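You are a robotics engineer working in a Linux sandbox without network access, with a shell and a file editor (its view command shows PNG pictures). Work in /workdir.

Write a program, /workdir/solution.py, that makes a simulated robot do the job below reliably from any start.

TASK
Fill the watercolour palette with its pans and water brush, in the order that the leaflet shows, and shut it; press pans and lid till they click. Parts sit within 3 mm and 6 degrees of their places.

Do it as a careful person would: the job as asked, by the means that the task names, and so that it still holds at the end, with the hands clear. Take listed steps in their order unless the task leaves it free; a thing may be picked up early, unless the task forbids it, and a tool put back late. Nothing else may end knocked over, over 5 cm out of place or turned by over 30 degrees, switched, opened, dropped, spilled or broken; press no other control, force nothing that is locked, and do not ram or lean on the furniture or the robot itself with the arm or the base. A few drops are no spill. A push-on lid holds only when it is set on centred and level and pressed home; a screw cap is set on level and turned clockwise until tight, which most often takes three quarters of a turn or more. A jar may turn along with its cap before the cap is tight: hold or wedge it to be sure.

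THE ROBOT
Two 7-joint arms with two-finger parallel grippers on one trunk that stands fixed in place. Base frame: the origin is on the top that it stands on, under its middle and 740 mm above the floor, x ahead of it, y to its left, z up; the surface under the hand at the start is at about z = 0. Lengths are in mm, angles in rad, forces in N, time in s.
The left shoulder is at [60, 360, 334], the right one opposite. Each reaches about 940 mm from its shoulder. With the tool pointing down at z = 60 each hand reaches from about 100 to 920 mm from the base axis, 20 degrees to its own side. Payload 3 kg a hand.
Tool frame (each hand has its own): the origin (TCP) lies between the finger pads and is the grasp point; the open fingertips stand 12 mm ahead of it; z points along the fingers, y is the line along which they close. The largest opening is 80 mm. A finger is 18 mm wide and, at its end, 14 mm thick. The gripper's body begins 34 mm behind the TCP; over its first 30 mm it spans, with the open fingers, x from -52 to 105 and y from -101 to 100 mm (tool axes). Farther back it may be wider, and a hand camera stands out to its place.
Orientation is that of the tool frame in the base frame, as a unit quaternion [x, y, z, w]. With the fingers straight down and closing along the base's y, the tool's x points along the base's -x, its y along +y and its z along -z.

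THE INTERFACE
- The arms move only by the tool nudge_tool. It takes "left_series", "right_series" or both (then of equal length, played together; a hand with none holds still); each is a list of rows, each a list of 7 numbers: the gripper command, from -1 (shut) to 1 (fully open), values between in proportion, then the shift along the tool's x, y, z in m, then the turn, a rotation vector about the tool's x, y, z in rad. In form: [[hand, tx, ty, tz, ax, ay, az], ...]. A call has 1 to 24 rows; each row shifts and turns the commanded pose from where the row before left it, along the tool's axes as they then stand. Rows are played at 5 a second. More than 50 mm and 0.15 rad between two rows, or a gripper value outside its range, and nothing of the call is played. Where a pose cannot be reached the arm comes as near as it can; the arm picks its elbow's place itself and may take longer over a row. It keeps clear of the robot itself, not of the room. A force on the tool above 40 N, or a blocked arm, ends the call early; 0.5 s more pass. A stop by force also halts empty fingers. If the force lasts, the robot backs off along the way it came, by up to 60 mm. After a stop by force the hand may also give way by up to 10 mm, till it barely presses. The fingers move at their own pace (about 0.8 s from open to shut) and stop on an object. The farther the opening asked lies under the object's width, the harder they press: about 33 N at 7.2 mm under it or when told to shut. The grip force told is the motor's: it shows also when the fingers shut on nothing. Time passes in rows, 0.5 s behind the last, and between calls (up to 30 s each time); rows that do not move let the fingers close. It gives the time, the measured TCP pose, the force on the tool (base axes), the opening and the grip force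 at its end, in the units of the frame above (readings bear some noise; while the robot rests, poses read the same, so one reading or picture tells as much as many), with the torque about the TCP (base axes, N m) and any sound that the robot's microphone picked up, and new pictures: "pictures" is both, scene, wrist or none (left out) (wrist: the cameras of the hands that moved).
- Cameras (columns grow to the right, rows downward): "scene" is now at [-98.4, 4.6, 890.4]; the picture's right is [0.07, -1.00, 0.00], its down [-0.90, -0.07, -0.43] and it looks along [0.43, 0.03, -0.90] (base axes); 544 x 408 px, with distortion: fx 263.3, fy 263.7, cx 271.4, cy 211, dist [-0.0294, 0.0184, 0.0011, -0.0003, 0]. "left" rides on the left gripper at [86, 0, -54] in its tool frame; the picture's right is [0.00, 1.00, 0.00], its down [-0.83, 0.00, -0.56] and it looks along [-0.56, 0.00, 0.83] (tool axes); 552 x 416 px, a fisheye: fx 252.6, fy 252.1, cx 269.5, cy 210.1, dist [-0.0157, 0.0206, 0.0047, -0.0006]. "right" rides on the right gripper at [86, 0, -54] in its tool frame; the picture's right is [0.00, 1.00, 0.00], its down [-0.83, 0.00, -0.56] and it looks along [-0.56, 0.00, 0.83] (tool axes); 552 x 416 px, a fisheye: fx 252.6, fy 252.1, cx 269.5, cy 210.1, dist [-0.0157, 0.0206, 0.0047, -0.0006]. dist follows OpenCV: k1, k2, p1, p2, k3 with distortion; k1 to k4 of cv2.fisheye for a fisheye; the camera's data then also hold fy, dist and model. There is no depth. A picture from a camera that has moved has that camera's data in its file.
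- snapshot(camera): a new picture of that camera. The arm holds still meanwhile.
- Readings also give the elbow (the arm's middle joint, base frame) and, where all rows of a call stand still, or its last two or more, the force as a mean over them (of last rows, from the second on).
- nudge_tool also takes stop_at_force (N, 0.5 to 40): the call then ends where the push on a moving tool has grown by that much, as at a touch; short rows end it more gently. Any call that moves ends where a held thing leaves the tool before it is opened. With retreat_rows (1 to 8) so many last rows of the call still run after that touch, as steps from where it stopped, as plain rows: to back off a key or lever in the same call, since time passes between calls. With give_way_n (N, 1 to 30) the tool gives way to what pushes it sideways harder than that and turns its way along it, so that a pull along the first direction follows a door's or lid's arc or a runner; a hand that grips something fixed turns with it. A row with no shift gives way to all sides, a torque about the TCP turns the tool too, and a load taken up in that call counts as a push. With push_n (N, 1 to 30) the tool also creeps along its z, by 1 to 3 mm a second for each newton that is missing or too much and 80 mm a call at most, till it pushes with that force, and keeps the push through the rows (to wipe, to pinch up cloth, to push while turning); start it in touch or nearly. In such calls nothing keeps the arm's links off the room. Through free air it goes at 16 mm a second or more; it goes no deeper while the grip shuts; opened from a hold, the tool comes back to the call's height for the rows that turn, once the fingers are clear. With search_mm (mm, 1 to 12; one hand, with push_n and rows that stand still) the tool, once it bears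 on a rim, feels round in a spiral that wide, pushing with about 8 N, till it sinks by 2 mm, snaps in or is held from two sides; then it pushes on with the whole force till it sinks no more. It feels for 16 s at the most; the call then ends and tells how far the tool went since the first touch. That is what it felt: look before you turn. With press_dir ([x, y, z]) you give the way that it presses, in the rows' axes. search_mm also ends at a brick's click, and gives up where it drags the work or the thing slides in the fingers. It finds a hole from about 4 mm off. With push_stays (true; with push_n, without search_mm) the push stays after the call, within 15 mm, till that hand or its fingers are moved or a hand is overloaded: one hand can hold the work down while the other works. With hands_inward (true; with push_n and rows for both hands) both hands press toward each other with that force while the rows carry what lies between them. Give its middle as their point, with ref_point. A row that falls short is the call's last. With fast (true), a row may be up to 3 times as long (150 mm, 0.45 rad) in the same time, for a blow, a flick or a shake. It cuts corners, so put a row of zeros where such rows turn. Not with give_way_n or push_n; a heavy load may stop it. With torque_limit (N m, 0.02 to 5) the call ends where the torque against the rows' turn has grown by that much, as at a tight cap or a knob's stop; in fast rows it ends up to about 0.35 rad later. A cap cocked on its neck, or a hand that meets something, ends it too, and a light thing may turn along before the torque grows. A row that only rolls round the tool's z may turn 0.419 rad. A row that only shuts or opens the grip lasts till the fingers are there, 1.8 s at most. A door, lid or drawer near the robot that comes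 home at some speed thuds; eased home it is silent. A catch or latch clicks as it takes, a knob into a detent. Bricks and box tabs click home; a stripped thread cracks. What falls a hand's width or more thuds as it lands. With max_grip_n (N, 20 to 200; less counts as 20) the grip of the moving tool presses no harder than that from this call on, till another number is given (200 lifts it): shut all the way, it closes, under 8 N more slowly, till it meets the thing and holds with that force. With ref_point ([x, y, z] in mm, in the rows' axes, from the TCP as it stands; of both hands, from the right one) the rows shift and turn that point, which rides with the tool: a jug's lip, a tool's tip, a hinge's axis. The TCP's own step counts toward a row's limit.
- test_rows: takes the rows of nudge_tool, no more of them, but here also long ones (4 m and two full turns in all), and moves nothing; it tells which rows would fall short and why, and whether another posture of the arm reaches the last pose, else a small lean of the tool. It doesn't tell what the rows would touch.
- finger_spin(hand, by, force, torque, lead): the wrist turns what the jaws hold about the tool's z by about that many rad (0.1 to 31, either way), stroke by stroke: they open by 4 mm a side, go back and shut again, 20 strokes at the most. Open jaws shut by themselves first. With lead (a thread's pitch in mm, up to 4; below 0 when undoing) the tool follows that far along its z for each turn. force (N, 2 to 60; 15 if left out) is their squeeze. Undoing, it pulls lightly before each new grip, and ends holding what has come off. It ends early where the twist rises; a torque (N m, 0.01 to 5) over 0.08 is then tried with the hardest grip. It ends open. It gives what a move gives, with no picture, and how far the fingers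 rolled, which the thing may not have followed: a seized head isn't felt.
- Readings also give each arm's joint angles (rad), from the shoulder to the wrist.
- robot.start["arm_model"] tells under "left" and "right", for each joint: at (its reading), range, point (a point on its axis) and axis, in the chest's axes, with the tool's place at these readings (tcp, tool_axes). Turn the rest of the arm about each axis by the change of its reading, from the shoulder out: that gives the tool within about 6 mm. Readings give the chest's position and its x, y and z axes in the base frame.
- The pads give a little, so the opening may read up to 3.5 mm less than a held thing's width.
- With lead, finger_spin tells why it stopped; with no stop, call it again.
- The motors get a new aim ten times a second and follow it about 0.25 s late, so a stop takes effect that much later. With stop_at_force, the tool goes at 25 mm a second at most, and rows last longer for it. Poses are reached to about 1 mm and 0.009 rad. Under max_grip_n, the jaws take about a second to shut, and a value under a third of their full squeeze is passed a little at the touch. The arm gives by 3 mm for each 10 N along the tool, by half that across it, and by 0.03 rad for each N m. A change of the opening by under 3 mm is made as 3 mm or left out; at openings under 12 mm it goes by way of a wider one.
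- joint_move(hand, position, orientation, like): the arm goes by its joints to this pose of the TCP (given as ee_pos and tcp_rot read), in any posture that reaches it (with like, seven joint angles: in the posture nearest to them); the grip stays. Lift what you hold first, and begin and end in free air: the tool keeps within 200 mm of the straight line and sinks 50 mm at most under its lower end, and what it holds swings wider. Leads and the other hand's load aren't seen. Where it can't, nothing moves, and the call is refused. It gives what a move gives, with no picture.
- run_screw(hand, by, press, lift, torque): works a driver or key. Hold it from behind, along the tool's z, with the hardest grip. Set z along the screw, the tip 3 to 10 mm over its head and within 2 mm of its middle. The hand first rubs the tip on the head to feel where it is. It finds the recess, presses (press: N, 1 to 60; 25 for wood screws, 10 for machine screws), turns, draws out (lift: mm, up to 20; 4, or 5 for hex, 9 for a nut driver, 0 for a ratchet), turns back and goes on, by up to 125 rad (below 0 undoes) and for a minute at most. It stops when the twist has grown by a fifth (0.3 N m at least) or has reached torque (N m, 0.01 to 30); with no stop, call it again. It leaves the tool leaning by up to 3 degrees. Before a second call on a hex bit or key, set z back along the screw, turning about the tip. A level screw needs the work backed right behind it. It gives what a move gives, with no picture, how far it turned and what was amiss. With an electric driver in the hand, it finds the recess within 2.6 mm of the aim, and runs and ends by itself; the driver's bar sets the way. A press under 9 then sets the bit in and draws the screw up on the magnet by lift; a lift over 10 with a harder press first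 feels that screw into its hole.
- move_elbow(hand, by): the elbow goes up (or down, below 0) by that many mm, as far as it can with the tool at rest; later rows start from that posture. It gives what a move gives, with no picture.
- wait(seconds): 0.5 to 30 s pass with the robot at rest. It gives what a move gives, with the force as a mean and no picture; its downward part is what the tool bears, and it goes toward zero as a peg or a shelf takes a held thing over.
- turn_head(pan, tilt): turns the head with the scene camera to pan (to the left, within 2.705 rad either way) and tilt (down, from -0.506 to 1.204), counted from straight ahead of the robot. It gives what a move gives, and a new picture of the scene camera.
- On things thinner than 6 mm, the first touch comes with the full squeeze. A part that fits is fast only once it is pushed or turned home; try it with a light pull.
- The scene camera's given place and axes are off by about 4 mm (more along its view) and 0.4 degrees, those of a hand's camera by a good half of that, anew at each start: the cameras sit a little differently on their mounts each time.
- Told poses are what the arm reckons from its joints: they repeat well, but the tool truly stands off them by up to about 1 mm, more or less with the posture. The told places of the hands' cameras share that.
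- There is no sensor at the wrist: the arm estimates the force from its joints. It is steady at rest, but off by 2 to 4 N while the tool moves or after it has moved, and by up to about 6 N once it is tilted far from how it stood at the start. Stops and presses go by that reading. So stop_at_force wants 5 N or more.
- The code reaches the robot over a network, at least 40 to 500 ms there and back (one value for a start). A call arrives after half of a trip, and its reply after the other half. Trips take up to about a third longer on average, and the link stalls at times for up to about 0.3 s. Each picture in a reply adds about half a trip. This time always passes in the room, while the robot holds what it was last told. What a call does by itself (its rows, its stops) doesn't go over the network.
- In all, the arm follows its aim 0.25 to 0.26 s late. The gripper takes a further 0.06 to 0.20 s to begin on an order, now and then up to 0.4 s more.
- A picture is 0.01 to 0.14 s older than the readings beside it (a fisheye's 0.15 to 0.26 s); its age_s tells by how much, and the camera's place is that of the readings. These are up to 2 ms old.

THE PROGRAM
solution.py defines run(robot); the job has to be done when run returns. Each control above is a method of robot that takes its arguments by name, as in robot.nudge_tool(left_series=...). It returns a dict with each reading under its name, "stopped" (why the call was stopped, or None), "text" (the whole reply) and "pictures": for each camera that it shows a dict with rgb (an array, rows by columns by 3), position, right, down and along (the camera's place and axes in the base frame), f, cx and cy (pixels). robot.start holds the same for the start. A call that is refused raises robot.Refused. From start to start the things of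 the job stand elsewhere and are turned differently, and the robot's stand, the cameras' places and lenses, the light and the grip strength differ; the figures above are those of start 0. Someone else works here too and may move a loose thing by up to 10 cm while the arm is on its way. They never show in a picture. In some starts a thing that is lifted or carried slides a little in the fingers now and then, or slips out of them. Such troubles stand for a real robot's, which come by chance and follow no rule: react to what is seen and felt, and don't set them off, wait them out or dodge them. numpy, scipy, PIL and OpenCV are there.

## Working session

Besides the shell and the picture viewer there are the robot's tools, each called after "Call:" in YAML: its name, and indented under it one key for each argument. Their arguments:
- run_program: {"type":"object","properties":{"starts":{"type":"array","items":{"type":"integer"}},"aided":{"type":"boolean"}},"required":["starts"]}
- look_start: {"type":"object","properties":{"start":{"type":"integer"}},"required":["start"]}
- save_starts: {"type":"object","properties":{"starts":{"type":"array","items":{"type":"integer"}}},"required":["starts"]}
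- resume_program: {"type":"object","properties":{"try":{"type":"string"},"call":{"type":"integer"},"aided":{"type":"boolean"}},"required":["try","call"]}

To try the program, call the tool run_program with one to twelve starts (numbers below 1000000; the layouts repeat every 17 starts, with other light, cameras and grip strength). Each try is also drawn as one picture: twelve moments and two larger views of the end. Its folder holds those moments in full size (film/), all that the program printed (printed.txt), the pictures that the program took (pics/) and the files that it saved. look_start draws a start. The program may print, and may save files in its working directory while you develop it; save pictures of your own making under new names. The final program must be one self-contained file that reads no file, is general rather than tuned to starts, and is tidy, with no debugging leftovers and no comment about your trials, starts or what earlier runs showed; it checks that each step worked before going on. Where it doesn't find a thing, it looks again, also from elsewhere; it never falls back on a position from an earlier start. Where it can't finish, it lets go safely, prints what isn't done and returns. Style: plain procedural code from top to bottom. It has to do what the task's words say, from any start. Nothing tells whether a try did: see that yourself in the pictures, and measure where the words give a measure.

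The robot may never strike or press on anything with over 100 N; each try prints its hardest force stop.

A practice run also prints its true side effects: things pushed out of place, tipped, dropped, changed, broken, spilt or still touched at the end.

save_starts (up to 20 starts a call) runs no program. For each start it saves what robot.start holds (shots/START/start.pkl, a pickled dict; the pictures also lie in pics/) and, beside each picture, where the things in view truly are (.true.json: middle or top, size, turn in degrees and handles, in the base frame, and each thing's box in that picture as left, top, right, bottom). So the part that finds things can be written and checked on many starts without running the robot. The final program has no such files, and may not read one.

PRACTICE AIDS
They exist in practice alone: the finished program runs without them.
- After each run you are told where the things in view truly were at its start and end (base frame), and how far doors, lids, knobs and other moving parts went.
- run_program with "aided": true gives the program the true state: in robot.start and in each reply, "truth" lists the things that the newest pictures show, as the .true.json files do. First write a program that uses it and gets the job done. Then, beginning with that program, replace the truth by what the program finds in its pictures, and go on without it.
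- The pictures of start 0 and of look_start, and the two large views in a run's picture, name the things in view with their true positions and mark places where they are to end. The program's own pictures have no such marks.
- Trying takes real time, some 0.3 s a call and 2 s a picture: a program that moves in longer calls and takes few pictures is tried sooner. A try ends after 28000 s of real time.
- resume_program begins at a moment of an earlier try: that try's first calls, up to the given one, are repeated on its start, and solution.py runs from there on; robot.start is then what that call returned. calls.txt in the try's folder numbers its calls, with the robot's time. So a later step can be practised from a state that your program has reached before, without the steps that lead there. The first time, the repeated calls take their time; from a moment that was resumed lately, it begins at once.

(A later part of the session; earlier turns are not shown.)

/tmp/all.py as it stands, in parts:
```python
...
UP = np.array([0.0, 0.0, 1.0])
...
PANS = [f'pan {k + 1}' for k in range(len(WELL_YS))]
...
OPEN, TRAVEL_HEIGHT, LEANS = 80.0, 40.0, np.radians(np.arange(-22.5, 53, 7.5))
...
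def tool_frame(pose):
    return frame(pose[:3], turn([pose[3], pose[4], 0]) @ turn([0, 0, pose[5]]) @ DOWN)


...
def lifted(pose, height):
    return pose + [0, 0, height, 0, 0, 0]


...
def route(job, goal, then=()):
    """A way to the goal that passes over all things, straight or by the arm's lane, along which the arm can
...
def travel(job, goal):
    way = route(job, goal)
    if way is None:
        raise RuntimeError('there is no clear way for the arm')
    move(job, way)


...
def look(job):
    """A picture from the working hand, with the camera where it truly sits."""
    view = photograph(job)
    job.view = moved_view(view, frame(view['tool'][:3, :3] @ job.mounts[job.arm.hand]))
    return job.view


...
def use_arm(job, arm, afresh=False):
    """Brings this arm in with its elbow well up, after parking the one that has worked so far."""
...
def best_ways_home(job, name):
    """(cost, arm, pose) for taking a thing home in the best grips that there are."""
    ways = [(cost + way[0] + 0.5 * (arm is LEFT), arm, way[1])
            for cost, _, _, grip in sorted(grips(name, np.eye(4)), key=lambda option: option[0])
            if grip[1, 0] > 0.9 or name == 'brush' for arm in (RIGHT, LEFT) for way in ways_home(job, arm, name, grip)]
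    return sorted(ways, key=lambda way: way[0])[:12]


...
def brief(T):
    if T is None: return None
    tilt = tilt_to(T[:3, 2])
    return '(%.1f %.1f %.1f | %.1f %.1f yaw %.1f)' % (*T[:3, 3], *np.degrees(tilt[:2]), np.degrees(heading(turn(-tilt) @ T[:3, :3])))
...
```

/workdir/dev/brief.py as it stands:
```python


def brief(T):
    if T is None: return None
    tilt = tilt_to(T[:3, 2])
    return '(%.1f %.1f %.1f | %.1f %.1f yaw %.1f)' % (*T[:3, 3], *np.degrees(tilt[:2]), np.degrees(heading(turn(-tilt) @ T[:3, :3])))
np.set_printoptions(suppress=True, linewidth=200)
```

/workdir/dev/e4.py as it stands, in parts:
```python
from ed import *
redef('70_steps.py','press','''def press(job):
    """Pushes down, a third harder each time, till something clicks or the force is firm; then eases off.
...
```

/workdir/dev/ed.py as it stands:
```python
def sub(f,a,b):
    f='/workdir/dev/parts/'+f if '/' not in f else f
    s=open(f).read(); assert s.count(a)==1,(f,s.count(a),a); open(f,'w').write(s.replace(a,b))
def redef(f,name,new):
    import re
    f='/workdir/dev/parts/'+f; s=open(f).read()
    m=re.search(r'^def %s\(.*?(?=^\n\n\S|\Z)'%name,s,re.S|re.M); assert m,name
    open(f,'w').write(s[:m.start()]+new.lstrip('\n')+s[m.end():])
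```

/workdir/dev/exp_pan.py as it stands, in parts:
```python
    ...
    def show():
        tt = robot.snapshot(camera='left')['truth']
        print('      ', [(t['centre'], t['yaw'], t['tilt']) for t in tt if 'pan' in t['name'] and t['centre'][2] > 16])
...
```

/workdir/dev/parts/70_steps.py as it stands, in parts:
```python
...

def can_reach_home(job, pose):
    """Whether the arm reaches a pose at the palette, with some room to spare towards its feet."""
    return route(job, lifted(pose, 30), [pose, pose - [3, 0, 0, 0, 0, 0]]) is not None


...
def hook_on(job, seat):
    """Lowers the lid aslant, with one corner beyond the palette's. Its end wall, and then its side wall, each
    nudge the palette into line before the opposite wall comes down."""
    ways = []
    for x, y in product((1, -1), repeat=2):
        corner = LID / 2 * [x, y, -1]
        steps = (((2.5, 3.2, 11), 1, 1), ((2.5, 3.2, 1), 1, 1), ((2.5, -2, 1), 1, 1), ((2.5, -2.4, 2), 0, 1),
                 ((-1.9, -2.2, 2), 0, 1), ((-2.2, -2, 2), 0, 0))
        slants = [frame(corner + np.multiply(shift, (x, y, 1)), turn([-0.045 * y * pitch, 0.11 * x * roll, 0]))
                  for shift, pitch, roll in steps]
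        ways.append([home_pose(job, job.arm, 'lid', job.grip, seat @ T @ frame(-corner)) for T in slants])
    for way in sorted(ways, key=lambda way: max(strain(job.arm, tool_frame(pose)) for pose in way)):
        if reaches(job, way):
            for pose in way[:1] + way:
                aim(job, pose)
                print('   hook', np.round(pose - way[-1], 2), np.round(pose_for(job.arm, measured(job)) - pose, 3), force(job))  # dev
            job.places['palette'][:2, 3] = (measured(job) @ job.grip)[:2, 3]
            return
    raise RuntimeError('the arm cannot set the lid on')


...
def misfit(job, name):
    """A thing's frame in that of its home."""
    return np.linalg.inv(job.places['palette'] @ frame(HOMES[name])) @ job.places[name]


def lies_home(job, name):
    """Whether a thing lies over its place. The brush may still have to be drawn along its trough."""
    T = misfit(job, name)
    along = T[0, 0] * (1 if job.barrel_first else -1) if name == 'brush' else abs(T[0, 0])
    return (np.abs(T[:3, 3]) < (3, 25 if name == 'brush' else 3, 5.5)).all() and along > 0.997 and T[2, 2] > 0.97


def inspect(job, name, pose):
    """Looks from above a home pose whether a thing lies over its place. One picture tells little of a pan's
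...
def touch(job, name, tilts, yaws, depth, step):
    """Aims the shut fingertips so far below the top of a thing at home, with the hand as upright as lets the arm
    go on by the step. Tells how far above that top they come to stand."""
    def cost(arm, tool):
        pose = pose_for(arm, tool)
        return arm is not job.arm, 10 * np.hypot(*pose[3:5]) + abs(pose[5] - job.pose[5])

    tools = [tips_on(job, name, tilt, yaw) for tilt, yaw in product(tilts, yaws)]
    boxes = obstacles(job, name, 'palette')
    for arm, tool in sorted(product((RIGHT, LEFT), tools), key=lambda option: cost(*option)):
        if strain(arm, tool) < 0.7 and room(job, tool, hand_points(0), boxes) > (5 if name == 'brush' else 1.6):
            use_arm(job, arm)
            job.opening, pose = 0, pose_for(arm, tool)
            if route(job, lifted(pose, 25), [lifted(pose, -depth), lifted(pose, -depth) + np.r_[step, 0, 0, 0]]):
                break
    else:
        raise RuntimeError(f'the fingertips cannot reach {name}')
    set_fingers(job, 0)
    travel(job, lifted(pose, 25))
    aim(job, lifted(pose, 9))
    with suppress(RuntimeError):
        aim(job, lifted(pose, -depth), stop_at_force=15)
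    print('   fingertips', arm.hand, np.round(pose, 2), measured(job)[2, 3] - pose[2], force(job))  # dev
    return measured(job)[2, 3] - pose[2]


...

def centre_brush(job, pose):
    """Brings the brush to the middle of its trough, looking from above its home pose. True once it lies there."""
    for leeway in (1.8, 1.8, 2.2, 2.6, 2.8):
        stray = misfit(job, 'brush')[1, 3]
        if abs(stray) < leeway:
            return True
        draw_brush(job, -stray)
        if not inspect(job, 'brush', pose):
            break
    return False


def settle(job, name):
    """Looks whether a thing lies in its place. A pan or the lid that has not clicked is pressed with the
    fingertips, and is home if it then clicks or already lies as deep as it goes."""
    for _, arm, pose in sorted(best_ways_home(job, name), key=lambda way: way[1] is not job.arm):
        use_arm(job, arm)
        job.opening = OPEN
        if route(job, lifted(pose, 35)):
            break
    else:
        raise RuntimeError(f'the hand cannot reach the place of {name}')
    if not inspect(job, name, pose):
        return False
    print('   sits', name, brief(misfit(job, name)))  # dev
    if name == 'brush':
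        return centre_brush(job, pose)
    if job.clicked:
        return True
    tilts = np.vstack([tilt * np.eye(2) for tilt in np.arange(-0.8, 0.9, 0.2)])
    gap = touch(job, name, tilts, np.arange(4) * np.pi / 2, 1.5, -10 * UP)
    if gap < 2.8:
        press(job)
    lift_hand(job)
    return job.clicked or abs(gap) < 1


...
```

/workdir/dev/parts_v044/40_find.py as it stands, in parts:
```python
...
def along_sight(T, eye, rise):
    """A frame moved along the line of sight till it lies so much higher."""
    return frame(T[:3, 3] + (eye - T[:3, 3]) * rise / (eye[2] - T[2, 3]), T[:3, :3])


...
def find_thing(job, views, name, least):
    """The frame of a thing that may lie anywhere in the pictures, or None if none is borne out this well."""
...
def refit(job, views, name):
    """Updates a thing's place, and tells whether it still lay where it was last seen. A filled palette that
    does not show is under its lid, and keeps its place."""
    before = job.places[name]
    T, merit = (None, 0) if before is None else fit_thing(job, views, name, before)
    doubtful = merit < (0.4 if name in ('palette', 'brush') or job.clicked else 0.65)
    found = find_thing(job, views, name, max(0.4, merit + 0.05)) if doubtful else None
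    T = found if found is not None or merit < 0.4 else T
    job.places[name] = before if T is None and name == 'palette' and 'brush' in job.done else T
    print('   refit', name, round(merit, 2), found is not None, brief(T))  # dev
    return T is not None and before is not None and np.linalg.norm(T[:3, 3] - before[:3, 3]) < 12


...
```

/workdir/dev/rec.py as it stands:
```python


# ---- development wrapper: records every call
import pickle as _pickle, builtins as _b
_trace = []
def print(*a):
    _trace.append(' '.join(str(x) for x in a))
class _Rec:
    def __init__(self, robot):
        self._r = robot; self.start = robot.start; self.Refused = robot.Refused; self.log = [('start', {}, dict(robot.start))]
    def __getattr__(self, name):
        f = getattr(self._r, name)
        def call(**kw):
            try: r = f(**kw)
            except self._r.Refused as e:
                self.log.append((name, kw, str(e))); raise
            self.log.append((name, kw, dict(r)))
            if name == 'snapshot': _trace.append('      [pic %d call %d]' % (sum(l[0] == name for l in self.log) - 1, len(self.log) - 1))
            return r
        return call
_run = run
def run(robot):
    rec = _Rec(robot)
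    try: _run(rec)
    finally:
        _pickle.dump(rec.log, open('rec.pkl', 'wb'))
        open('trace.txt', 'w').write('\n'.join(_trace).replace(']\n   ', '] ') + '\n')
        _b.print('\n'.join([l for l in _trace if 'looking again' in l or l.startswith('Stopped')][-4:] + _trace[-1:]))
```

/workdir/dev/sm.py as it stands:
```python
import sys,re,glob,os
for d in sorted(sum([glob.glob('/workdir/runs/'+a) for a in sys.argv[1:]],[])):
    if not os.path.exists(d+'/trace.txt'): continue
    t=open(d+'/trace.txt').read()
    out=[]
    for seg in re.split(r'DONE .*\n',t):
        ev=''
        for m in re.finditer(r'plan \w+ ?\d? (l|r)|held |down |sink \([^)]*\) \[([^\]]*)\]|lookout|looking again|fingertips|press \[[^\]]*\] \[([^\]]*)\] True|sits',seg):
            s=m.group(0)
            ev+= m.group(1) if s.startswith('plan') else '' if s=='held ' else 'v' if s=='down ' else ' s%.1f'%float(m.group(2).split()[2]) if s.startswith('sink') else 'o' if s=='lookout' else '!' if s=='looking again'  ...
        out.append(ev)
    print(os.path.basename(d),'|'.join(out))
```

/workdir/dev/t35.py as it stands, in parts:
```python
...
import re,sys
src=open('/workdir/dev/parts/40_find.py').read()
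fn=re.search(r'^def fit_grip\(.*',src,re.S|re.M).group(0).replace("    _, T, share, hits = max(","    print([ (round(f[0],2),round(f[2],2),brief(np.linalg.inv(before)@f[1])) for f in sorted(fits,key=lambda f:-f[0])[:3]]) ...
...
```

```bash
cd /workdir/dev; python sm.py '03[159]_*' '04[14]_*' | awk -F'|' '{split($1,a," "); s=substr(a[1],10)+0; m=s%17; if (m==5||m==10||m==11||m==14) print a[1], m, $8, "|", $9}'; echo; python sm.py '03[159]_*' '04[14]_*' | awk -F'|' '{split($1,a," "); print $9}' | sed 's/ c[0-9]*/ c/' | sort | uniq -c
```

```text
031_start209 5 r | rrvr c9
031_start214 10 r | r c12
031_start215 11 r | r c11
031_start218 14 r | rr c10
035_start226 5 r | r c10
035_start231 10 r | r!
035_start232 11 r | r!Frvr c13
035_start235 14 r | r!rrvr!!!!!!!!!!!!!!!!!!!!
039_start243 5 r | r c11
039_start248 10  | 
039_start249 11 r | r c12
039_start252 14 r | rr c11
039_start260 5 r | r!vr c12
039_start265 10 rFF | r c11
039_start266 11 r | rr c10
039_start269 14 rF | r c15
041_start282 10 r | r c6
041_start283 11 r | rrvr!rF c12
041_start286 14 rF | r c8
044_start401 10 r | rr!rrrrF c11
044_start402 11 r | r c10
044_start405 14 r | r c12

      1 
     43 r c
      1 r!
      1 r!!!!!!!!Frvr c
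      2 r!Frvr c
      2 r!r c
      1 r!rrvr!!!!!!!!!!!!!!!!!!!!
      1 r!vr c
      4 rr c
      1 rr!!!!!!!!!!!!!!!!!!!!!!
      1 rr!rrrrF c
      1 rrvr c
      1 rrvr!rF c
```

```bash
cd /workdir/runs; for d in 039_start260 041_start283 039_start252 039_start266; do echo == $d; sed -n '/DONE brush/,$p' $d/trace.txt | cut -c1-170 | head -48; done
```

```text
== 039_start260
DONE brush 594.0
plan lid right 2.99 [357.92 417.04  27.76   0.27  -0.02   1.58] 80 [259.94 418.29  31.43   0.26   0.01   1.57]    [pic 76 call 491] refit palette 0.83 False (259.6 390.9 
      [pic 77 call 495] refit lid 0.93 False (359.1 388.7 14.6 | -0.1 -0.0 yaw -0.1)
      [pic 78 call 498] refit lid 0.89 False (359.1 388.9 14.8 | -0.3 -0.0 yaw -0.1)
   held lid 59.7 True (0.0 27.7 12.4 | -165.2 0.0 yaw 90.0)
      [pic 79 call 503] grip lid 0.65 73 (0.1 -0.0 0.3 | 0.1 0.0 yaw 0.3)
      [pic 80 call 507] grip lid 0.9 101 (0.1 0.0 -0.1 | 0.0 -0.0 yaw 0.1)
      [pic 81 call 510] grip lid 0.84 94 (-0.0 -0.0 -0.0 | -0.0 0.0 yaw 0.0)
   hook [ 7.62 -6.49 17.57  0.05  0.11 -0.01] [-0.611 -0.307 -0.362  0.004 -0.003 -0.002] [-1.9 -1.5  0.1] hook [ 7.62 -6.49 17.57  0.05  0.11 -0.01] [ 0.689 -0.407 -0.86
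lid: the arm fell short; looking again
down lid [357.71 336.37  29.7    0.26   0.     1.57]    [pic 82 call 530] refit lid 0.77 False (355.0 309.3 15.0 | -0.1 -0.0 yaw 0.2)
      [pic 83 call 539]    [pic 84 call 543] refit palette 0.6 False (256.6 394.0 10.5 | -0.1 -0.0 yaw 0.0)
   refit lid 0 True (354.3 309.5 14.7 | 0.2 -1.4 yaw 0.3)
plan lid right 2.33 [353.86 337.41  26.89   0.13  -0.02   1.58] 80 [259.56 418.77  30.2    0.14  -0.     1.57]    [pic 85 call 552] refit palette 0.85 False (257.4 393.9 
      [pic 86 call 556] refit lid 0.96 False (355.0 310.1 14.7 | -0.0 -0.0 yaw 0.3)
      [pic 87 call 559] refit lid 0.89 False (355.0 310.5 14.7 | -0.2 0.0 yaw 0.2)
   held lid 59.4 True (0.0 27.9 12.0 | -172.8 0.0 yaw 90.0)
      [pic 88 call 564] grip lid 0.71 82 (-0.1 -0.0 0.3 | 0.0 0.0 yaw 0.0)
      [pic 89 call 568] grip lid 0.94 109 (0.1 -0.0 -0.1 | 0.0 -0.0 yaw -0.0)
      [pic 90 call 571] grip lid 0.88 102 (0.0 -0.0 -0.0 | -0.1 -0.0 yaw 0.0)
   hook [ 7.58 -6.42 17.6   0.05  0.11 -0.01] [ 0.649  0.001  0.349 -0.003  0.003  0.001] [-2.6 -2.9 -1. ] hook [ 7.58 -6.42 17.6   0.05  0.11 -0.01] [ 0.449 -0.299 -0.25
   press [255.9, 424.7, 31.7] [ 2.9 -2.8  2.3] False
   press [256.0, 424.2, 31.5] [ 2.8 -2.6  2.8] False
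   press [256.0, 424.2, 31.2] [ 2.  -3.6  4.7] False
   press [255.9, 424.0, 31.2] [ 1.2 -2.1  6.3] False
   press [255.9, 424.5, 31.1] [ 1.4 -5.3  9.3] False
   press [256.4, 424.5, 30.1] [ 1.8 -3.1 11.5] True
      [pic 91 call 598] refit lid 0.85 False (255.7 395.2 18.2 | -0.1 -0.0 yaw 0.1)
   sits lid (-0.1 -1.1 -0.3 | -0.2 -0.1 yaw 0.2)
DONE lid 704.3
The palette is filled and shut.
== 041_start283
DONE brush 600.6
plan lid right 2.61 [360.33 419.71  29.83   0.27  -0.     1.57] 80 [262.03 421.3   32.46   0.27   0.01   1.58]    [pic 80 call 519] refit palette 0.82 False (262.0 393.8 
      [pic 81 call 523] refit lid 0.95 False (360.9 391.5 15.7 | 0.1 -0.0 yaw 0.0)
      [pic 82 call 526] refit lid 0.79 False (361.0 391.9 15.6 | -0.0 -0.1 yaw 0.0)
plan lid right 4.56 [361.   374.95  27.72   0.13  -0.     1.57] 80 None
      [pic 83 call 532] refit lid 0.82 False (360.9 391.3 15.6 | 0.4 -0.0 yaw 0.1)
   refit lid 0.77 False (361.0 391.2 15.7 | 0.2 -0.1 yaw 0.0)
      [pic 84 call 535] refit lid 0.7 False (361.0 391.0 15.7 | 0.4 -0.1 yaw 0.1)
   refit lid 0.73 False (361.0 391.0 15.7 | 0.3 -0.1 yaw 0.0)
   held lid 59.7 True (0.0 -17.2 12.0 | -172.2 0.0 yaw 90.0)
down lid [360.96 314.63  29.65   0.13   0.     1.58]    [pic 85 call 546] refit lid 0.72 False (360.9 331.4 15.9 | 0.3 -0.0 yaw 0.1)
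plan lid right 1.07 [360.94 331.33  26.89   0.    -0.     1.57] 80 [261.97 393.61  29.79   0.01   0.     1.58]    [pic 86 call 552] refit palette 0.83 False (261.9 394.0 
      [pic 87 call 556] refit lid 0.98 False (360.7 331.8 15.6 | 0.2 0.0 yaw 0.1)
      [pic 88 call 559] refit lid 0.87 False (360.9 332.0 15.7 | 0.2 -0.0 yaw 0.1)
   held lid 59.7 True (0.0 0.6 10.6 | 179.9 -0.0 yaw 90.0)
      [pic 89 call 564] grip lid 0.27 31 (-0.0 4.3 0.1 | 0.0 0.0 yaw 0.1)
lid: lid does not show where it was gripped; looking again
      [pic 90 call 574]    [pic 91 call 578] refit palette 0.59 False (261.4 394.3 13.0 | 0.0 -0.1 yaw 0.5)
   refit lid 0 True (361.2 332.7 16.2 | 0.9 -2.7 yaw 0.0)
plan lid right 1.63 [360.63 332.54  27.16   0.02  -0.05   1.57] 80 [261.98 393.84  30.54   0.01   0.     1.58]    [pic 92 call 584] refit palette 0.82 False (262.1 393.7 
      [pic 93 call 588] refit lid 0.96 False (361.0 331.7 15.6 | 0.2 0.0 yaw -0.1)
      [pic 94 call 591] refit lid 0.88 False (361.0 331.7 15.5 | 0.3 -0.0 yaw -0.1)
   held lid 59.4 True (0.0 -0.2 11.4 | 179.7 -0.0 yaw 90.0)
      [pic 95 call 596] grip lid 0.55 94 (0.1 -0.0 0.6 | -0.2 0.0 yaw 0.1)
      [pic 96 call 600] grip lid 0.85 145 (-0.0 0.2 -2.4 | 0.1 0.0 yaw 0.0)
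      [pic 97 call 603] grip lid 0.81 139 (0.1 -0.0 -0.1 | -0.0 0.0 yaw -0.0)
   hook [ 7.78 -6.44 16.28  0.04  0.11  0.  ] [-0.303 -0.239 -0.088 -0.002 -0.     0.003] [0.2 0.1 0.5] hook [ 7.78 -6.44 16.28  0.04  0.11  0.  ] [ 0.297  0.461 -0.688 -
   press [259.3, 394.9, 34.8] [ 2.1 -2.6  1.5] False
   press [259.3, 394.9, 34.8] [ 2.1 -2.6  1.5] False
   press [259.2, 394.9, 34.8] [ 2.  -2.6  1.4] False
   press [259.2, 394.9, 34.8] [ 2.1 -2.5  1.5] False
   press [259.1, 394.9, 34.7] [ 2.1 -2.5  1.6] False
   press [259.1, 394.9, 34.7] [ 2.  -2.4  1.5] False
   press [259.1, 394.9, 34.7] [ 2.1 -2.4  1.6] False
   press [259.0, 394.9, 34.7] [ 2.1 -2.4  1.7] False
      [pic 98 call 632] refit lid 0.77 False (260.2 396.5 19.7 | 0.1 0.0 yaw 0.3)
   sits lid (-0.1 -0.0 0.0 | -0.2 -0.2 yaw -0.3)
   fingertips right [260.31 397.05  41.     0.01   0.     1.58] 1.1532342080676088 [ 1.4 -2.7  6.2] press [259.7, 396.8, 42.3] [ 1.  -2.6  7.6] False
   press [259.7, 396.9, 42.2] [ 0.5 -5.  11.1] False
   press [259.9, 396.5, 41.6] [-0.5 -5.8 12.3] True
DONE lid 727.2
The palette is filled and shut.
== 039_start252
DONE brush 650.0
plan lid right 2.15 [359.13 401.48  27.43   0.14  -0.05   1.58] 80 [261.59 404.36  31.58   0.13   0.     1.57]    [pic 67 call 426] refit palette 0.85 False (261.0 391.5 
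      [pic 68 call 430] refit lid 0.8 False (360.4 389.2 15.4 | 0.1 0.0 yaw -0.2)
plan lid right 3.3 [360.49 417.2   28.41   0.26  -0.     1.57] 80 [261.03 419.36  32.49   0.27   0.     1.57]    [pic 69 call 437] refit palette 0.83 False (261.0 391.5 1
      [pic 70 call 441] refit lid 0.76 False (360.3 389.1 15.2 | 0.1 -0.0 yaw -0.3)
   refit lid 0.78 False (360.3 389.2 15.2 | 0.2 -0.0 yaw -0.2)
      [pic 71 call 444] refit lid 0.71 False (360.2 389.1 15.3 | -0.0 -0.0 yaw -0.2)
   refit lid 0.74 False (360.3 389.2 15.3 | 0.1 0.0 yaw -0.2)
   held lid 59.6 True (-0.0 28.5 13.2 | -165.0 -0.0 yaw 90.0)
      [pic 72 call 449] grip lid 0.64 72 (-0.1 0.0 -0.0 | -0.1 0.0 yaw -0.2)
      [pic 73 call 453] grip lid 0.75 85 (0.1 -0.0 -0.1 | -0.0 -0.0 yaw 0.0)
      [pic 74 call 456] grip lid 0.66 75 (0.0 -0.0 0.1 | 0.1 -0.0 yaw -0.0)
   hook [ 7.74 -6.56 17.58  0.05  0.11 -0.01] [ 0.38  -0.223 -0.575 -0.004  0.     0.002] [0.3 0.3 0.6] hook [ 7.74 -6.56 17.58  0.05  0.11 -0.01] [ 0.38  -0.123  0.225 -
   press [259.7, 421.9, 33.3] [2.7 2.2 1. ] False
   press [259.7, 422.0, 33.2] [2.5 1.4 3. ] False
   press [259.7, 422.1, 33.2] [2.2 0.5 4.6] False
   press [259.7, 422.1, 33.1] [1.4 1.8 5.9] False
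   press [259.7, 422.3, 33.1] [ 1.7 -1.1  7.5] False
   press [259.3, 422.5, 32.9] [2.2 1.1 9.7] False
   press [259.7, 422.1, 32.0] [ 2.6  0.2 10.9] True
      [pic 75 call 487] refit lid 0.59 False (258.9 394.8 18.5 | 0.0 -0.0 yaw -0.2)
   sits lid (-0.1 1.0 -0.1 | -0.3 -0.1 yaw -0.1)
DONE lid 730.7
The palette is filled and shut.
== 039_start266
DONE brush 560.1
plan lid right 2.1 [359.48 400.4   27.95   0.14  -0.05   1.58] 80 [262.14 402.67  31.44   0.13   0.     1.57]    [pic 72 call 490] refit palette 0.84 False (261.8 389.9 1
      [pic 73 call 494] refit lid 0.95 False (360.7 388.7 15.4 | 0.1 0.0 yaw -0.2)
plan lid right 3.2 [360.8  416.72  28.32   0.26  -0.     1.57] 80 [262.01 417.83  32.01   0.27  -0.     1.57]    [pic 74 call 501] refit palette 0.8 False (261.6 390.0 10
      [pic 75 call 505] refit lid 0.9 False (360.5 388.2 15.1 | 0.0 -0.0 yaw -0.2)
   refit lid 0.91 False (360.6 388.7 15.2 | 0.0 -0.0 yaw -0.2)
      [pic 76 call 508] refit lid 0.72 False (360.4 388.6 15.2 | -0.1 0.0 yaw -0.2)
   refit lid 0.81 False (360.6 388.7 15.1 | 0.0 0.1 yaw -0.2)
   held lid 59.4 True (-0.0 28.0 13.2 | -165.1 0.0 yaw 90.0)
      [pic 77 call 513] grip lid 0.58 66 (-0.2 0.0 0.6 | -0.3 0.0 yaw -0.3)
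      [pic 78 call 517] grip lid 0.7 80 (0.2 -0.0 -0.1 | 0.1 -0.0 yaw -0.0)
      [pic 79 call 520] grip lid 0.77 89 (-0.0 -0.0 0.0 | -0.0 0.0 yaw 0.0)
   hook [ 7.63 -6.54 17.59  0.05  0.11 -0.01] [-0.652  0.029 -0.067 -0.002 -0.002  0.008] [-1.2 -1.   0.9] hook [ 7.63 -6.54 17.59  0.05  0.11 -0.01] [-0.152 -0.071  0.43
   press [260.2, 421.2, 33.5] [ 2.3 -0.8  3.4] False
   press [260.2, 421.0, 33.2] [1.5 0.4 4.5] False
   press [259.9, 421.3, 32.9] [ 1.9 -1.5  6.1] False
   press [259.9, 421.3, 32.9] [ 0.9 -0.5  7.6] False
   press [259.9, 421.3, 32.8] [ 0.7 -1.3  9.2] False
   press [259.9, 421.5, 32.8] [ 0.5 -2.  10.7] False
   press [260.3, 421.2, 31.7] [ 1.7 -0.3 10.4] True
      [pic 80 call 554] refit lid 0.68 False (260.1 393.3 18.6 | -0.1 -0.0 yaw -0.1)
   sits lid (0.3 1.0 -0.3 | -0.4 0.0 yaw 0.2)
DONE lid 613.9
The palette is filled and shut.
```

```bash
cd /workdir/dev; python - <<'E'
from ed import *
sub('70_steps.py','''    """Lowers the lid aslant, with one corner beyond the palette's. Its end wall, and then its side wall, each
    nudge the palette into line before the opposite wall comes down."""''','''    """Lowers the lid aslant, with one corner beyond the palette's. Its end wall, and then its side wall, each
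    nudge the palette into line before the opposite wall comes down. Then it draws the palette back."""''')
sub('70_steps.py','''((-1.9, -2.2, 2), 0, 1), ((-2.2, -2, 2), 0, 0))''','''((-1.9, -2.2, 2), 0, 1), ((-2.2, -2, 2), 0, 0), ((0.5, 0, 2), 0, 0))''')
redef('70_steps.py','inspect','''def inspect(job, name, lookout):
    """Looks whether a thing lies over its place. One picture tells little of a pan's height: after a click, it
    is taken to lie as low as its home."""
    job.opening = OPEN
    travel(job, lookout)
    views = [look(job)]
    if not ((name == 'lid' or refit(job, views, 'palette')) and refit(job, views, name)):
        return False
    if job.clicked and name in PANS:
        job.places[name] = along_sight(job.places[name], job.view['eye'], -misfit(job, name)[2, 3])
    return lies_home(job, name)
''')
sub('70_steps.py','''def centre_brush(job, pose):
    """Brings the brush to the middle of its trough, looking from above its home pose. True once it lies there."""''','''def centre_brush(job, lookout):
    """Brings the brush to the middle of its trough. True once it lies there."""''')
sub('70_steps.py',"if not inspect(job, 'brush', pose):","if not inspect(job, 'brush', lookout):")
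sub('70_steps.py','''    """Looks whether a thing lies in its place. A pan or the lid that has not clicked is pressed with the
    fingertips, and is home if it then clicks or already lies as deep as it goes."""
    for _, arm, pose in sorted(best_ways_home(job, name), key=lambda way: way[1] is not job.arm):
        use_arm(job, arm)
        job.opening = OPEN
        if route(job, lifted(pose, 35)):
            break
    else:
        raise RuntimeError(f'the hand cannot reach the place of {name}')
    if not inspect(job, name, pose):
        return False
    print('   sits', name, brief(misfit(job, name)))  # dev
    if name == 'brush':
        return centre_brush(job, pose)''','''    """Looks whether a thing lies in its place, at the lid from so far back that both its ends show. A pan or the
    lid that has not clicked is pressed with the fingertips, and is home if it then clicks or lies at full depth."""
    for _, arm, pose in sorted(best_ways_home(job, name), key=lambda way: way[1] is not job.arm):
        use_arm(job, arm)
        job.opening = OPEN
        back = tool_frame(pose)[:3, :3] @ [75, 0, -65] if name == 'lid' else 35 * UP
        lookout = pose + np.r_[back, 0, 0, 0]
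        if route(job, lookout):
            break
    else:
        raise RuntimeError(f'the hand cannot reach the place of {name}')
    if not inspect(job, name, lookout):
        return False
    print('   sits', name, brief(misfit(job, name)))  # dev
    if name == 'brush':
        return centre_brush(job, lookout)''')
sub('70_steps.py','''def can_reach_home(job, pose):
    """Whether the arm reaches a pose at the palette, with some room to spare towards its feet."""
    return route(job, lifted(pose, 30), [pose, pose - [3, 0, 0, 0, 0, 0]]) is not None''','''def can_reach_home(job, pose, then=()):
    """Whether the arm reaches a pose at the palette, with some room to spare towards its feet, and can go on."""
    return route(job, lifted(pose, 30), [pose, pose - [3, 0, 0, 0, 0, 0], *then]) is not None''')
sub('70_steps.py','''            if route(job, lifted(pose, 25), [lifted(pose, -depth), lifted(pose, -depth) + np.r_[step, 0, 0, 0]]):''','''            if can_reach_home(job, lifted(pose, -depth), [pose + np.r_[step - depth * UP, 0, 0, 0]]):''')
sub('40_find.py','''    found = find_thing(job, views, name, max(0.4, merit + 0.05)) if doubtful else None''','''    found = find_thing(job, views, name, max(0.4, merit + (0.12 if name == 'lid' else 0.05))) if doubtful else None''')
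E
cat exp_rest.py bx.sh; ./build.sh
```

```text
def run(robot):
    job = SimpleNamespace(robot=robot, reading=robot.start, arm=RIGHT, opening=OPEN, mounts={}, drift=np.zeros(3),
                          clicked=False, leaflet=None, board=None, hues=None, rests=[], held=None, done=ORDER[:NDONE],
                          places=dict.fromkeys(['palette', *ORDER[NDONE:]]), tried=[], barred=[], regrips=0)
    job.hues = dict(zip(PANS, np.radians([50, 24, 1, -27, -93, -145, 121]))); job.barrel_first = True
    job.board = level(BOARD_X, BOARD_Y, 3, 0); job.leaflet = leaflet_frame(BOARD_X + 185, 0, 0.4)
    job.rests = [(level(BOARD_X + 96, BOARD_Y, 24, 0) @ frame((0, y, -9.5)), REST) for y in (REST_Y, -REST_Y)]
    take_over(job, RIGHT)
    lift_hand(job, 100)
    try:
        search(job, list(job.places))
        for name in ORDER[NDONE:NEND]:
            bring_home(job, name)
    except RuntimeError as trouble:
        print(f'Stopped: {trouble}')
#!/bin/bash
# usage: bx.sh expfile "extra python line"
cd /workdir/dev; (cat parts/*.py brief.py; echo "$2"; cat $1 rec.py) > ../solution.py; python -m py_compile ../solution.py
1625 ../solution.py
```

```bash
cd /workdir/dev; ./bx.sh exp_rest.py 'BOARD_X, BOARD_Y, NDONE, NEND = 340, 390, 8, 9'; for d in 044_start401 041_start283 039_start260; do grep -B4 "DONE brush" ../runs/$d/trace.txt | grep -o "call [0-9]*" | tail -1; done; sed -n 585,592p ../runs/044_start401/calls.txt | cut -c1-150
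```

```text
call 589
call 508
call 484
585 883.2 s test_rows
586 883.6 s test_rows
587 887.1 s nudge_tool
588 888.7 s wait
589 889.0 s snapshot
590 891.8 s move_elbow
591 892.1 s test_rows
592 892.5 s test_rows
```

Call:
resume_program:
  try: "044_start401"
  call: 588
  aided: true

```text
start 401: the program ran to its end; ended at 998 s after 80 calls; force stops 0; side effects: none; picture: runs/045_start401/film.png
truly, at the start (base frame, mm): water brush middle [436.0, 390.0, 24.0], turned -180.0 degrees; watercolour pan middle [439.0, 190.0, 12.0], turned 55.0 degrees; watercolour pan middle [472.0, 400.0, 10.0], turned 4.0 degrees; watercolour pan middle [455.0, 275.0, 12.0], turned -80.0 degrees; watercolour pan middle [476.0, 513.0, 9.0], turned 101.0 degrees; watercolour pan middle [203.0, 523.0, 9.0], turned -162.0 degrees; watercolour pan middle [223.0, 576.0, 12.0], turned -29.0 degrees; watercolour pan middle [442.0, 589.0, 12.0], turned 29.0 degrees; palette lid middle [360.0, 390.0, 16.0], turned -90.0 degrees; small board middle [340.0, 390.0, 12.0], turned -90.0 degrees; watercolour palette middle [260.0, 390.0, 11.0], turned -90.0 degrees; yellow t-shirt middle [310.0, -48.0, 18.0], its own corners (two of the hem, then the upper outer ends) [[355.0, 16.0, 1.0], [324.0, 77.0, 2.0], [250.0, 6.0, 44.0], [391.0, 22.0, 16.0]], the middle of its top edge [319.0, -133.0, 34.0], 29% lying open; pocket palette leaflet middle [614.0, 348.0, 133.0], turned -88.0 degrees
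truly, at the end (base frame, mm): water brush middle [242.0, 391.0, 18.0], turned 180.0 degrees; watercolour pan middle [267.0, 466.0, 18.0], turned -90.0 degrees; watercolour pan middle [267.0, 441.0, 18.0], turned -90.0 degrees; watercolour pan middle [267.0, 416.0, 18.0], turned -90.0 degrees; watercolour pan middle [267.0, 391.0, 18.0], turned -90.0 degrees; watercolour pan middle [267.0, 366.0, 18.0], turned -90.0 degrees; watercolour pan middle [266.0, 341.0, 18.0], turned -90.0 degrees; watercolour pan middle [266.0, 316.0, 18.0], turned -90.0 degrees; palette lid middle [259.0, 391.0, 20.0], turned -90.0 degrees; watercolour palette middle [259.0, 391.0, 11.0], turned -90.0 degrees; small board middle [340.0, 390.0, 12.0], turned -90.0 degrees; pocket palette leaflet middle [614.0, 348.0, 133.0], turned -88.0 degrees; yellow t-shirt middle [310.0, -48.0, 18.0], its own corners (two of the hem, then the upper outer ends) [[355.0, 16.0, 1.0], [324.0, 77.0, 2.0], [250.0, 6.0, 44.0], [391.0, 22.0, 16.0]], the middle of its top edge [319.0, -133.0, 34.0], 29% lying open
DONE lid 997.5
```

Call:
resume_program:
  try: "041_start283"
  call: 507
  aided: true

```text
start 283: the program ran to its end; ended at 755 s after 161 calls; force stops 0; side effects: none; picture: runs/046_start283/film.png
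truly, at the start (base frame, mm): water brush middle [436.0, 390.0, 24.0], turned -180.0 degrees; watercolour pan middle [219.0, 176.0, 12.0], turned -105.0 degrees; watercolour pan middle [475.0, 416.0, 10.0], turned -161.0 degrees; watercolour pan middle [441.0, 198.0, 12.0], turned -82.0 degrees; watercolour pan middle [363.0, 578.0, 12.0], turned 36.0 degrees; watercolour pan middle [390.0, 268.0, 12.0], turned -101.0 degrees; watercolour pan middle [220.0, 597.0, 12.0], turned 52.0 degrees; watercolour pan middle [307.0, 590.0, 12.0], turned -46.0 degrees; palette lid middle [360.0, 390.0, 16.0], turned -90.0 degrees; small board middle [340.0, 390.0, 12.0], turned -90.0 degrees; watercolour palette middle [260.0, 390.0, 11.0], turned -90.0 degrees; pocket palette leaflet middle [619.0, 364.0, 133.0], turned -92.0 degrees; yellow t-shirt middle [310.0, -48.0, 18.0], its own corners (two of the hem, then the upper outer ends) [[355.0, 16.0, 1.0], [324.0, 77.0, 2.0], [250.0, 6.0, 44.0], [391.0, 22.0, 16.0]], the middle of its top edge [319.0, -133.0, 34.0], 29% lying open
truly, at the end (base frame, mm): water brush middle [240.0, 394.0, 18.0], turned -179.0 degrees; watercolour pan middle [263.0, 469.0, 18.0], turned 91.0 degrees; watercolour pan middle [264.0, 444.0, 18.0], turned 91.0 degrees; watercolour pan middle [264.0, 419.0, 18.0], turned 91.0 degrees; watercolour pan middle [264.0, 394.0, 18.0], turned -89.0 degrees; watercolour pan middle [265.0, 369.0, 18.0], turned -89.0 degrees; watercolour pan middle [265.0, 345.0, 18.0], turned -89.0 degrees; watercolour pan middle [265.0, 319.0, 18.0], turned -89.0 degrees; palette lid middle [256.0, 394.0, 19.0], turned -89.0 degrees; watercolour palette middle [256.0, 394.0, 11.0], turned -89.0 degrees; small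 board middle [340.0, 391.0, 12.0], turned -90.0 degrees; pocket palette leaflet middle [619.0, 364.0, 133.0], turned -92.0 degrees; yellow t-shirt middle [310.0, -48.0, 18.0], its own corners (two of the hem, then the upper outer ends) [[355.0, 16.0, 1.0], [324.0, 77.0, 2.0], [250.0, 6.0, 44.0], [391.0, 22.0, 16.0]], the middle of its top edge [319.0, -133.0, 34.0], 29% lying open
lid: it slipped out of the fingers; looking again
DONE lid 755.2
```

Call:
resume_program:
  try: "039_start260"
  call: 483
  aided: true

```text
start 260: the program ran to its end; ended at 726 s after 119 calls; force stops 0; side effects: none; picture: runs/047_start260/film.png
truly, at the start (base frame, mm): water brush middle [436.0, 390.0, 24.0], turned -180.0 degrees; watercolour pan middle [206.0, 193.0, 10.0], turned 67.0 degrees; watercolour pan middle [203.0, 552.0, 9.0], turned 22.0 degrees; watercolour pan middle [287.0, 213.0, 12.0], turned 153.0 degrees; watercolour pan middle [449.0, 511.0, 12.0], turned 148.0 degrees; watercolour pan middle [439.0, 212.0, 12.0], turned 83.0 degrees; watercolour pan middle [462.0, 572.0, 12.0], turned -15.0 degrees; watercolour pan middle [415.0, 562.0, 12.0], turned -131.0 degrees; palette lid middle [360.0, 390.0, 16.0], turned -90.0 degrees; small board middle [340.0, 390.0, 12.0], turned -90.0 degrees; pocket palette leaflet middle [600.0, 311.0, 133.0], turned -93.0 degrees; watercolour palette middle [260.0, 390.0, 11.0], turned -90.0 degrees; yellow t-shirt middle [310.0, -48.0, 18.0], its own corners (two of the hem, then the upper outer ends) [[355.0, 16.0, 1.0], [324.0, 77.0, 2.0], [250.0, 6.0, 44.0], [391.0, 22.0, 16.0]], the middle of its top edge [319.0, -133.0, 34.0], 29% lying open
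truly, at the end (base frame, mm): water brush middle [243.0, 392.0, 18.0], turned -180.0 degrees; watercolour pan middle [267.0, 467.0, 18.0], turned -90.0 degrees; watercolour pan middle [267.0, 442.0, 18.0], turned 90.0 degrees; watercolour pan middle [267.0, 417.0, 18.0], turned -89.0 degrees; watercolour pan middle [267.0, 392.0, 18.0], turned 90.0 degrees; watercolour pan middle [267.0, 367.0, 18.0], turned 90.0 degrees; watercolour pan middle [268.0, 342.0, 18.0], turned -90.0 degrees; watercolour pan middle [268.0, 317.0, 18.0], turned -90.0 degrees; palette lid middle [259.0, 392.0, 19.0], turned -90.0 degrees; watercolour palette middle [259.0, 392.0, 11.0], turned -90.0 degrees; small board middle [340.0, 390.0, 12.0], turned -90.0 degrees; pocket palette leaflet middle [600.0, 311.0, 133.0], turned -93.0 degrees; yellow t-shirt middle [310.0, -48.0, 18.0], its own corners (two of the hem, then the upper outer ends) [[355.0, 16.0, 1.0], [324.0, 77.0, 2.0], [250.0, 6.0, 44.0], [391.0, 22.0, 16.0]], the middle of its top edge [319.0, -133.0, 34.0], 29% lying open
lid: it slipped out of the fingers; looking again
DONE lid 725.5
```

```bash
cd /workdir/runs; for d in 045_start401 046_start283 047_start260; do echo == $d; cut -c1-190 $d/trace.txt | grep -v "^ *refit palette"; done; grep -h hook 045_start401/trace.txt | sed 's/hook/\nhook/g'
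```

```text
== 045_start401
      [pic 0 call 7]
mount right [-2.78981338  1.05593236  0.17886277] 0 0
      [pic 1 call 11]    [pic 2 call 15] refit palette 0 True (260.0 390.0 10.7 | -0.1 -0.1 yaw 0.4)
   refit lid 0 True (360.3 389.0 15.7 | 0.3 -3.4 yaw 0.2)
plan lid right 3.34 [359.55 401.94  27.82   0.14  -0.06   1.58] 80 [259.86 403.02  30.79   0.13  -0.     1.58]    [pic 3 call 21] refit palette 0.83 False (261.0 390.7 10.4 | 0.3 0.1 yaw 0.1
      [pic 4 call 25] refit lid 0.76 False (360.7 389.3 15.3 | -0.0 -0.0 yaw 0.1)
plan lid right 3.47 [360.66 417.29  28.17   0.26   0.     1.57] 80 [260.91 418.56  31.51   0.27   0.     1.57]    [pic 5 call 32] refit palette 0.81 False (261.1 390.6 10.1 | 0.4 -0.0 yaw 0.
      [pic 6 call 36] refit lid 0.79 False (361.1 390.4 14.7 | -0.0 0.0 yaw -0.1)
   refit lid 0.77 False (361.0 389.3 14.7 | 0.2 0.0 yaw -0.0)
      [pic 7 call 39] refit lid 0.64 False (361.2 390.6 14.6 | -0.1 0.0 yaw -0.1)
   refit lid 0.69 False (361.0 389.3 14.9 | 0.1 -0.0 yaw -0.1)
   held lid 59.4 True (0.0 27.5 13.2 | -165.2 0.0 yaw 90.0)
      [pic 8 call 44] grip lid 0.64 70 (0.1 0.0 0.5 | -0.0 0.0 yaw 0.3)
      [pic 9 call 48] grip lid 0.68 74 (0.1 0.0 -0.0 | 0.0 -0.0 yaw 0.1)
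      [pic 10 call 51] grip lid 0.64 70 (0.0 -0.0 -0.0 | 0.0 -0.0 yaw -0.1)
   hook [ 4.98 -4.55 17.56  0.05  0.11 -0.01] [-0.907 -0.055 -0.017 -0.002  0.01   0.003] [-1.3 -0.8 -3.2] hook [ 4.98 -4.55 17.56  0.05  0.11 -0.01] [ 0.593  0.345  0.183  0.006 -0.004  0.0
   press [258.7, 418.1, 32.5] [-0.7  1.6  0.6] False
   press [258.8, 418.1, 32.5] [-0.7  1.2  0.7] False
   press [258.8, 418.0, 32.5] [-0.7  1.1  0.7] False
   press [258.8, 418.0, 32.5] [-0.8  0.8  0.6] False
   press [258.9, 418.0, 32.5] [-0.6  0.8  0.5] False
   press [258.9, 417.9, 32.5] [-0.7  0.6  0.5] False
   press [258.9, 417.9, 32.5] [-0.6  0.5  0.8] False
      [pic 11 call 80] refit lid 0.53 False (260.0 389.2 19.0 | 0.0 -0.0 yaw -0.6)
   sits lid (0.1 -2.4 0.9 | -0.4 0.0 yaw -0.6)
DONE lid 997.5
== 046_start283
      [pic 0 call 7]
mount right [-2.41125766 -0.10987743  2.99894495] 0 0
      [pic 1 call 11]    [pic 2 call 15] refit palette 0 True (261.0 393.8 13.8 | -0.1 -0.1 yaw 0.5)
   refit lid 0 True (360.9 392.3 16.8 | 0.5 -2.8 yaw 0.1)
plan lid right 2.7 [360.19 420.18  29.94   0.27  -0.05   1.58] 80 [260.74 421.84  34.67   0.26   0.     1.58]    [pic 3 call 21] refit palette 0.81 False (262.3 393.9 10.8 | 0.5 0.2 yaw 0.6)
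      [pic 4 call 25] refit lid 0.88 False (361.4 391.6 15.3 | 0.1 0.0 yaw 0.1)
      [pic 5 call 28] refit lid 0.72 False (361.4 391.7 15.4 | -0.0 0.0 yaw 0.0)
plan lid right 4.54 [361.42 374.75  27.47   0.13   0.     1.57] 80 None
      [pic 6 call 46] refit lid 0.97 False (361.2 391.3 15.7 | 0.4 -0.0 yaw -0.0)
   refit lid 0.81 False (361.3 391.2 15.6 | 0.2 -0.0 yaw 0.0)
      [pic 7 call 49] refit lid 0.72 False (361.2 391.0 15.8 | 0.3 -0.0 yaw 0.0)
   refit lid 0.7 False (361.3 391.0 15.6 | 0.2 -0.0 yaw 0.0)
   held lid 59.4 True (0.0 -16.5 12.6 | -172.3 -0.0 yaw 90.0)
down lid [360.17 313.54  29.95   0.13   0.     1.58]    [pic 8 call 60] refit lid 0.68 False (360.0 329.4 15.8 | 0.1 0.0 yaw 0.7)
plan lid right 1.05 [359.96 329.4   26.77   0.     0.     1.58] 80 [262.39 393.76  29.81   0.01   0.     1.58]    [pic 9 call 66] refit palette 0.84 False (262.1 393.8 11.4 | 0.4 0.3 yaw 0.5
      [pic 10 call 70] refit lid 0.97 False (359.8 330.1 15.4 | 0.2 0.0 yaw 0.6)
      [pic 11 call 73] refit lid 0.89 False (359.9 330.0 15.5 | 0.2 -0.0 yaw 0.6)
   held lid 59.4 True (0.0 0.1 10.9 | -179.9 -0.0 yaw 90.0)
      [pic 12 call 78] grip lid 0.4 44 (-0.8 4.0 2.6 | -0.8 0.1 yaw -0.4)
lid: it slipped out of the fingers; looking again
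      [pic 13 call 89]    [pic 14 call 93] refit palette 0.58 False (261.3 394.3 13.0 | 0.0 -0.1 yaw 0.5)
   refit lid 0 True (361.4 329.9 16.3 | 0.9 -2.3 yaw 1.7)
plan lid right 1.61 [360.92 329.76  27.28   0.02  -0.04   1.6 ] 80 [262.15 393.64  30.43   0.01   0.01   1.58]    [pic 15 call 99] refit palette 0.83 False (262.2 393.8 11.6 | 0.4 0.3 yaw 0.
      [pic 16 call 103] refit lid 0.96 False (361.7 329.1 15.5 | 0.2 0.0 yaw 1.4)
      [pic 17 call 106] refit lid 0.88 False (361.8 328.9 15.6 | 0.2 -0.0 yaw 1.4)
   held lid 59.4 True (0.0 -0.4 10.5 | 179.7 -0.0 yaw 90.0)
      [pic 18 call 111] grip lid 0.6 103 (0.2 -0.5 0.2 | -0.2 0.0 yaw -0.0)
      [pic 19 call 115] grip lid 0.84 143 (-0.0 0.0 -2.6 | 0.1 0.0 yaw 0.1)
      [pic 20 call 118] grip lid 0.83 142 (-0.0 0.0 -0.2 | -0.1 0.0 yaw 0.0)
   hook [ 5.08 -4.47 16.3   0.04  0.11  0.  ] [-0.923  0.197 -0.057  0.003 -0.002  0.004] [-0.7  0.  -0.4] hook [ 5.08 -4.47 16.3   0.04  0.11  0.  ] [ 0.977 -0.003 -0.757 -0.005  0.004 -0.0
   press [259.3, 394.1, 33.8] [1.4 0.8 2.4] False
   press [259.3, 393.8, 33.6] [ 0.2 -0.3  4.4] False
   press [259.4, 393.7, 33.5] [ 0.5 -0.7  6.5] False
   press [259.5, 393.8, 33.5] [ 0.2 -1.9  8.6] False
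   press [259.7, 393.8, 33.3] [-1.1 -2.  11.3] False
   press [259.7, 393.9, 32.5] [-0.1  0.2 12.8] True
      [pic 21 call 146] refit lid 0.82 False (257.3 393.3 19.5 | 0.2 -0.0 yaw 0.9)
plan lid right 6.72 [257.03 408.23  30.57   0.    -0.     1.59] 80 None
      [pic 22 call 155] refit lid 0.93 False (257.6 394.9 18.7 | 0.3 0.0 yaw 0.7)
      [pic 23 call 161] refit lid 0.72 False (257.4 396.1 19.1 | 0.2 0.0 yaw 0.9)
   sits lid (-2.9 0.7 -0.5 | -0.2 -0.3 yaw 0.3)
DONE lid 755.2
== 047_start260
      [pic 0 call 7]
mount right [-0.51198431  0.07176388 -0.06900248] 0 0
      [pic 1 call 11]    [pic 2 call 15] refit palette 0 True (258.8 390.4 10.7 | -0.1 -0.0 yaw 0.2)
   refit lid 0 True (358.4 389.2 14.9 | 0.2 -1.5 yaw 0.1)
plan lid right 4.84 [358.08 372.11  26.92   0.14  -0.03   1.57] 80 None
      [pic 3 call 20] refit lid 0.95 False (359.2 389.2 14.4 | -0.1 -0.1 yaw -0.1)
      [pic 4 call 23] refit lid 0.86 False (359.3 389.1 14.6 | -0.2 -0.1 yaw -0.1)
   held lid 59.4 True (-0.0 -17.1 11.8 | -172.5 0.0 yaw 90.0)
down lid [360.05 312.9   28.87   0.13   0.     1.57]    [pic 5 call 34] refit lid 0.81 False (359.3 329.9 14.9 | -0.2 0.0 yaw 0.3)
plan lid right 1.92 [359.15 357.99  26.84   0.13   0.     1.58] 80 [258.72 418.47  30.73   0.13  -0.     1.57]    [pic 6 call 40] refit palette 0.84 False (259.6 390.5 10.4 | 0.3 0.2 yaw 0.1
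      [pic 7 call 44] refit lid 0.96 False (359.1 330.3 14.6 | -0.1 -0.0 yaw 0.4)
      [pic 8 call 47] refit lid 0.91 False (359.0 330.5 14.7 | -0.2 0.0 yaw 0.3)
   held lid 59.4 True (0.0 27.7 12.4 | -172.7 -0.0 yaw 90.0)
      [pic 9 call 52] grip lid 0.44 37 (-0.9 0.0 1.6 | -0.1 0.1 yaw -0.6)
lid: it slipped out of the fingers; looking again
      [pic 10 call 63]    [pic 11 call 67] refit palette 0.6 False (259.0 390.9 10.3 | -0.1 -0.0 yaw 0.2)
   refit lid 0 True (359.2 334.1 14.6 | 0.3 -1.6 yaw 0.3)
plan lid right 2.12 [358.9  334.06  25.63   0.01  -0.03   1.58] 80 [259.64 390.37  29.4    0.01   0.     1.57]    [pic 12 call 73] refit palette 0.83 False (259.8 390.8 10.5 | 0.2 0.2 yaw 0.
      [pic 13 call 77] refit lid 1.0 False (359.8 333.8 14.6 | -0.1 0.0 yaw 0.1)
      [pic 14 call 80] refit lid 0.94 False (359.9 334.0 14.7 | -0.1 -0.0 yaw 0.1)
   held lid 59.4 True (-0.0 -0.6 11.2 | -179.9 -0.0 yaw 90.0)
      [pic 15 call 85] grip lid 0.85 137 (0.1 0.2 0.5 | -0.3 0.0 yaw 0.2)
      [pic 16 call 89] grip lid 0.93 149 (-0.1 0.0 0.1 | 0.1 0.0 yaw 0.1)
      [pic 17 call 92] grip lid 0.87 140 (0.0 0.1 0.0 | 0.1 -0.0 yaw -0.0)
   hook [ 4.72 -4.34 16.31  0.04  0.11 -0.  ] [-0.534  0.423  0.251  0.002 -0.005 -0.003] [-0.4 -2.5 -1.2] hook [ 4.72 -4.34 16.31  0.04  0.11 -0.  ] [ 0.866 -0.377 -0.349 -0.003  0.001 -0.0
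   press [259.0, 391.0, 30.3] [-2.6  1.3  2.9] False
   press [258.8, 390.9, 30.2] [-1.7  5.6  1.8] False
   press [259.0, 391.0, 30.1] [-3.  -0.9  6.1] False
   press [259.3, 391.0, 30.0] [-2.2 -0.3  7.3] False
   press [259.0, 391.1, 29.1] [-2.1  0.   9. ] True
      [pic 18 call 119] refit lid 0.72 False (258.8 390.1 17.8 | 0.1 0.0 yaw 0.3)
   sits lid (0.3 -1.8 -0.6 | -0.1 -0.1 yaw 0.2)
DONE lid 725.5
   
hook [ 4.98 -4.55 17.56  0.05  0.11 -0.01] [-0.907 -0.055 -0.017 -0.002  0.01   0.003] [-1.3 -0.8 -3.2] 
hook [ 4.98 -4.55 17.56  0.05  0.11 -0.01] [ 0.593  0.345  0.183  0.006 -0.004  0.004] [-1.2 -1.8 -2.8] 
hook [ 4.99 -4.48  7.56  0.05  0.11 -0.01] [ 0.885 -0.633 -0.117 -0.005 -0.002 -0.003] [-1.1 -1.  -0.7] 
hook [ 4.98  0.72  7.6   0.05  0.11 -0.01] [-0.508 -0.633  0.142 -0.002 -0.002 -0.003] [-2.  -4.9 -1.1] 
hook [ 4.68  2.38  3.18  0.    0.11 -0.01] [-0.11   0.011 -0.04  -0.002  0.003  0.003] [-0.2 -6.2 -0.6] 
hook [ 0.28  2.18  3.18  0.    0.11 -0.01] [0.989 0.416 0.265 0.003 0.001 0.003] [ 0.7 -4.7 -1.9] 
hook [-2.7   2.    0.01  0.    0.    0.  ] [1.475 0.695 1.129 0.003 0.013 0.003] [ 3.9 -1.3 -1.3] 
hook [0. 0. 0. 0. 0. 0.] [-1.628  1.192  0.142  0.002  0.005  0.   ] [ 0.8  5.5 -2.4] press [259.2, 419.0, 33.0] [ 0.1  3.6 -0.4] False
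```

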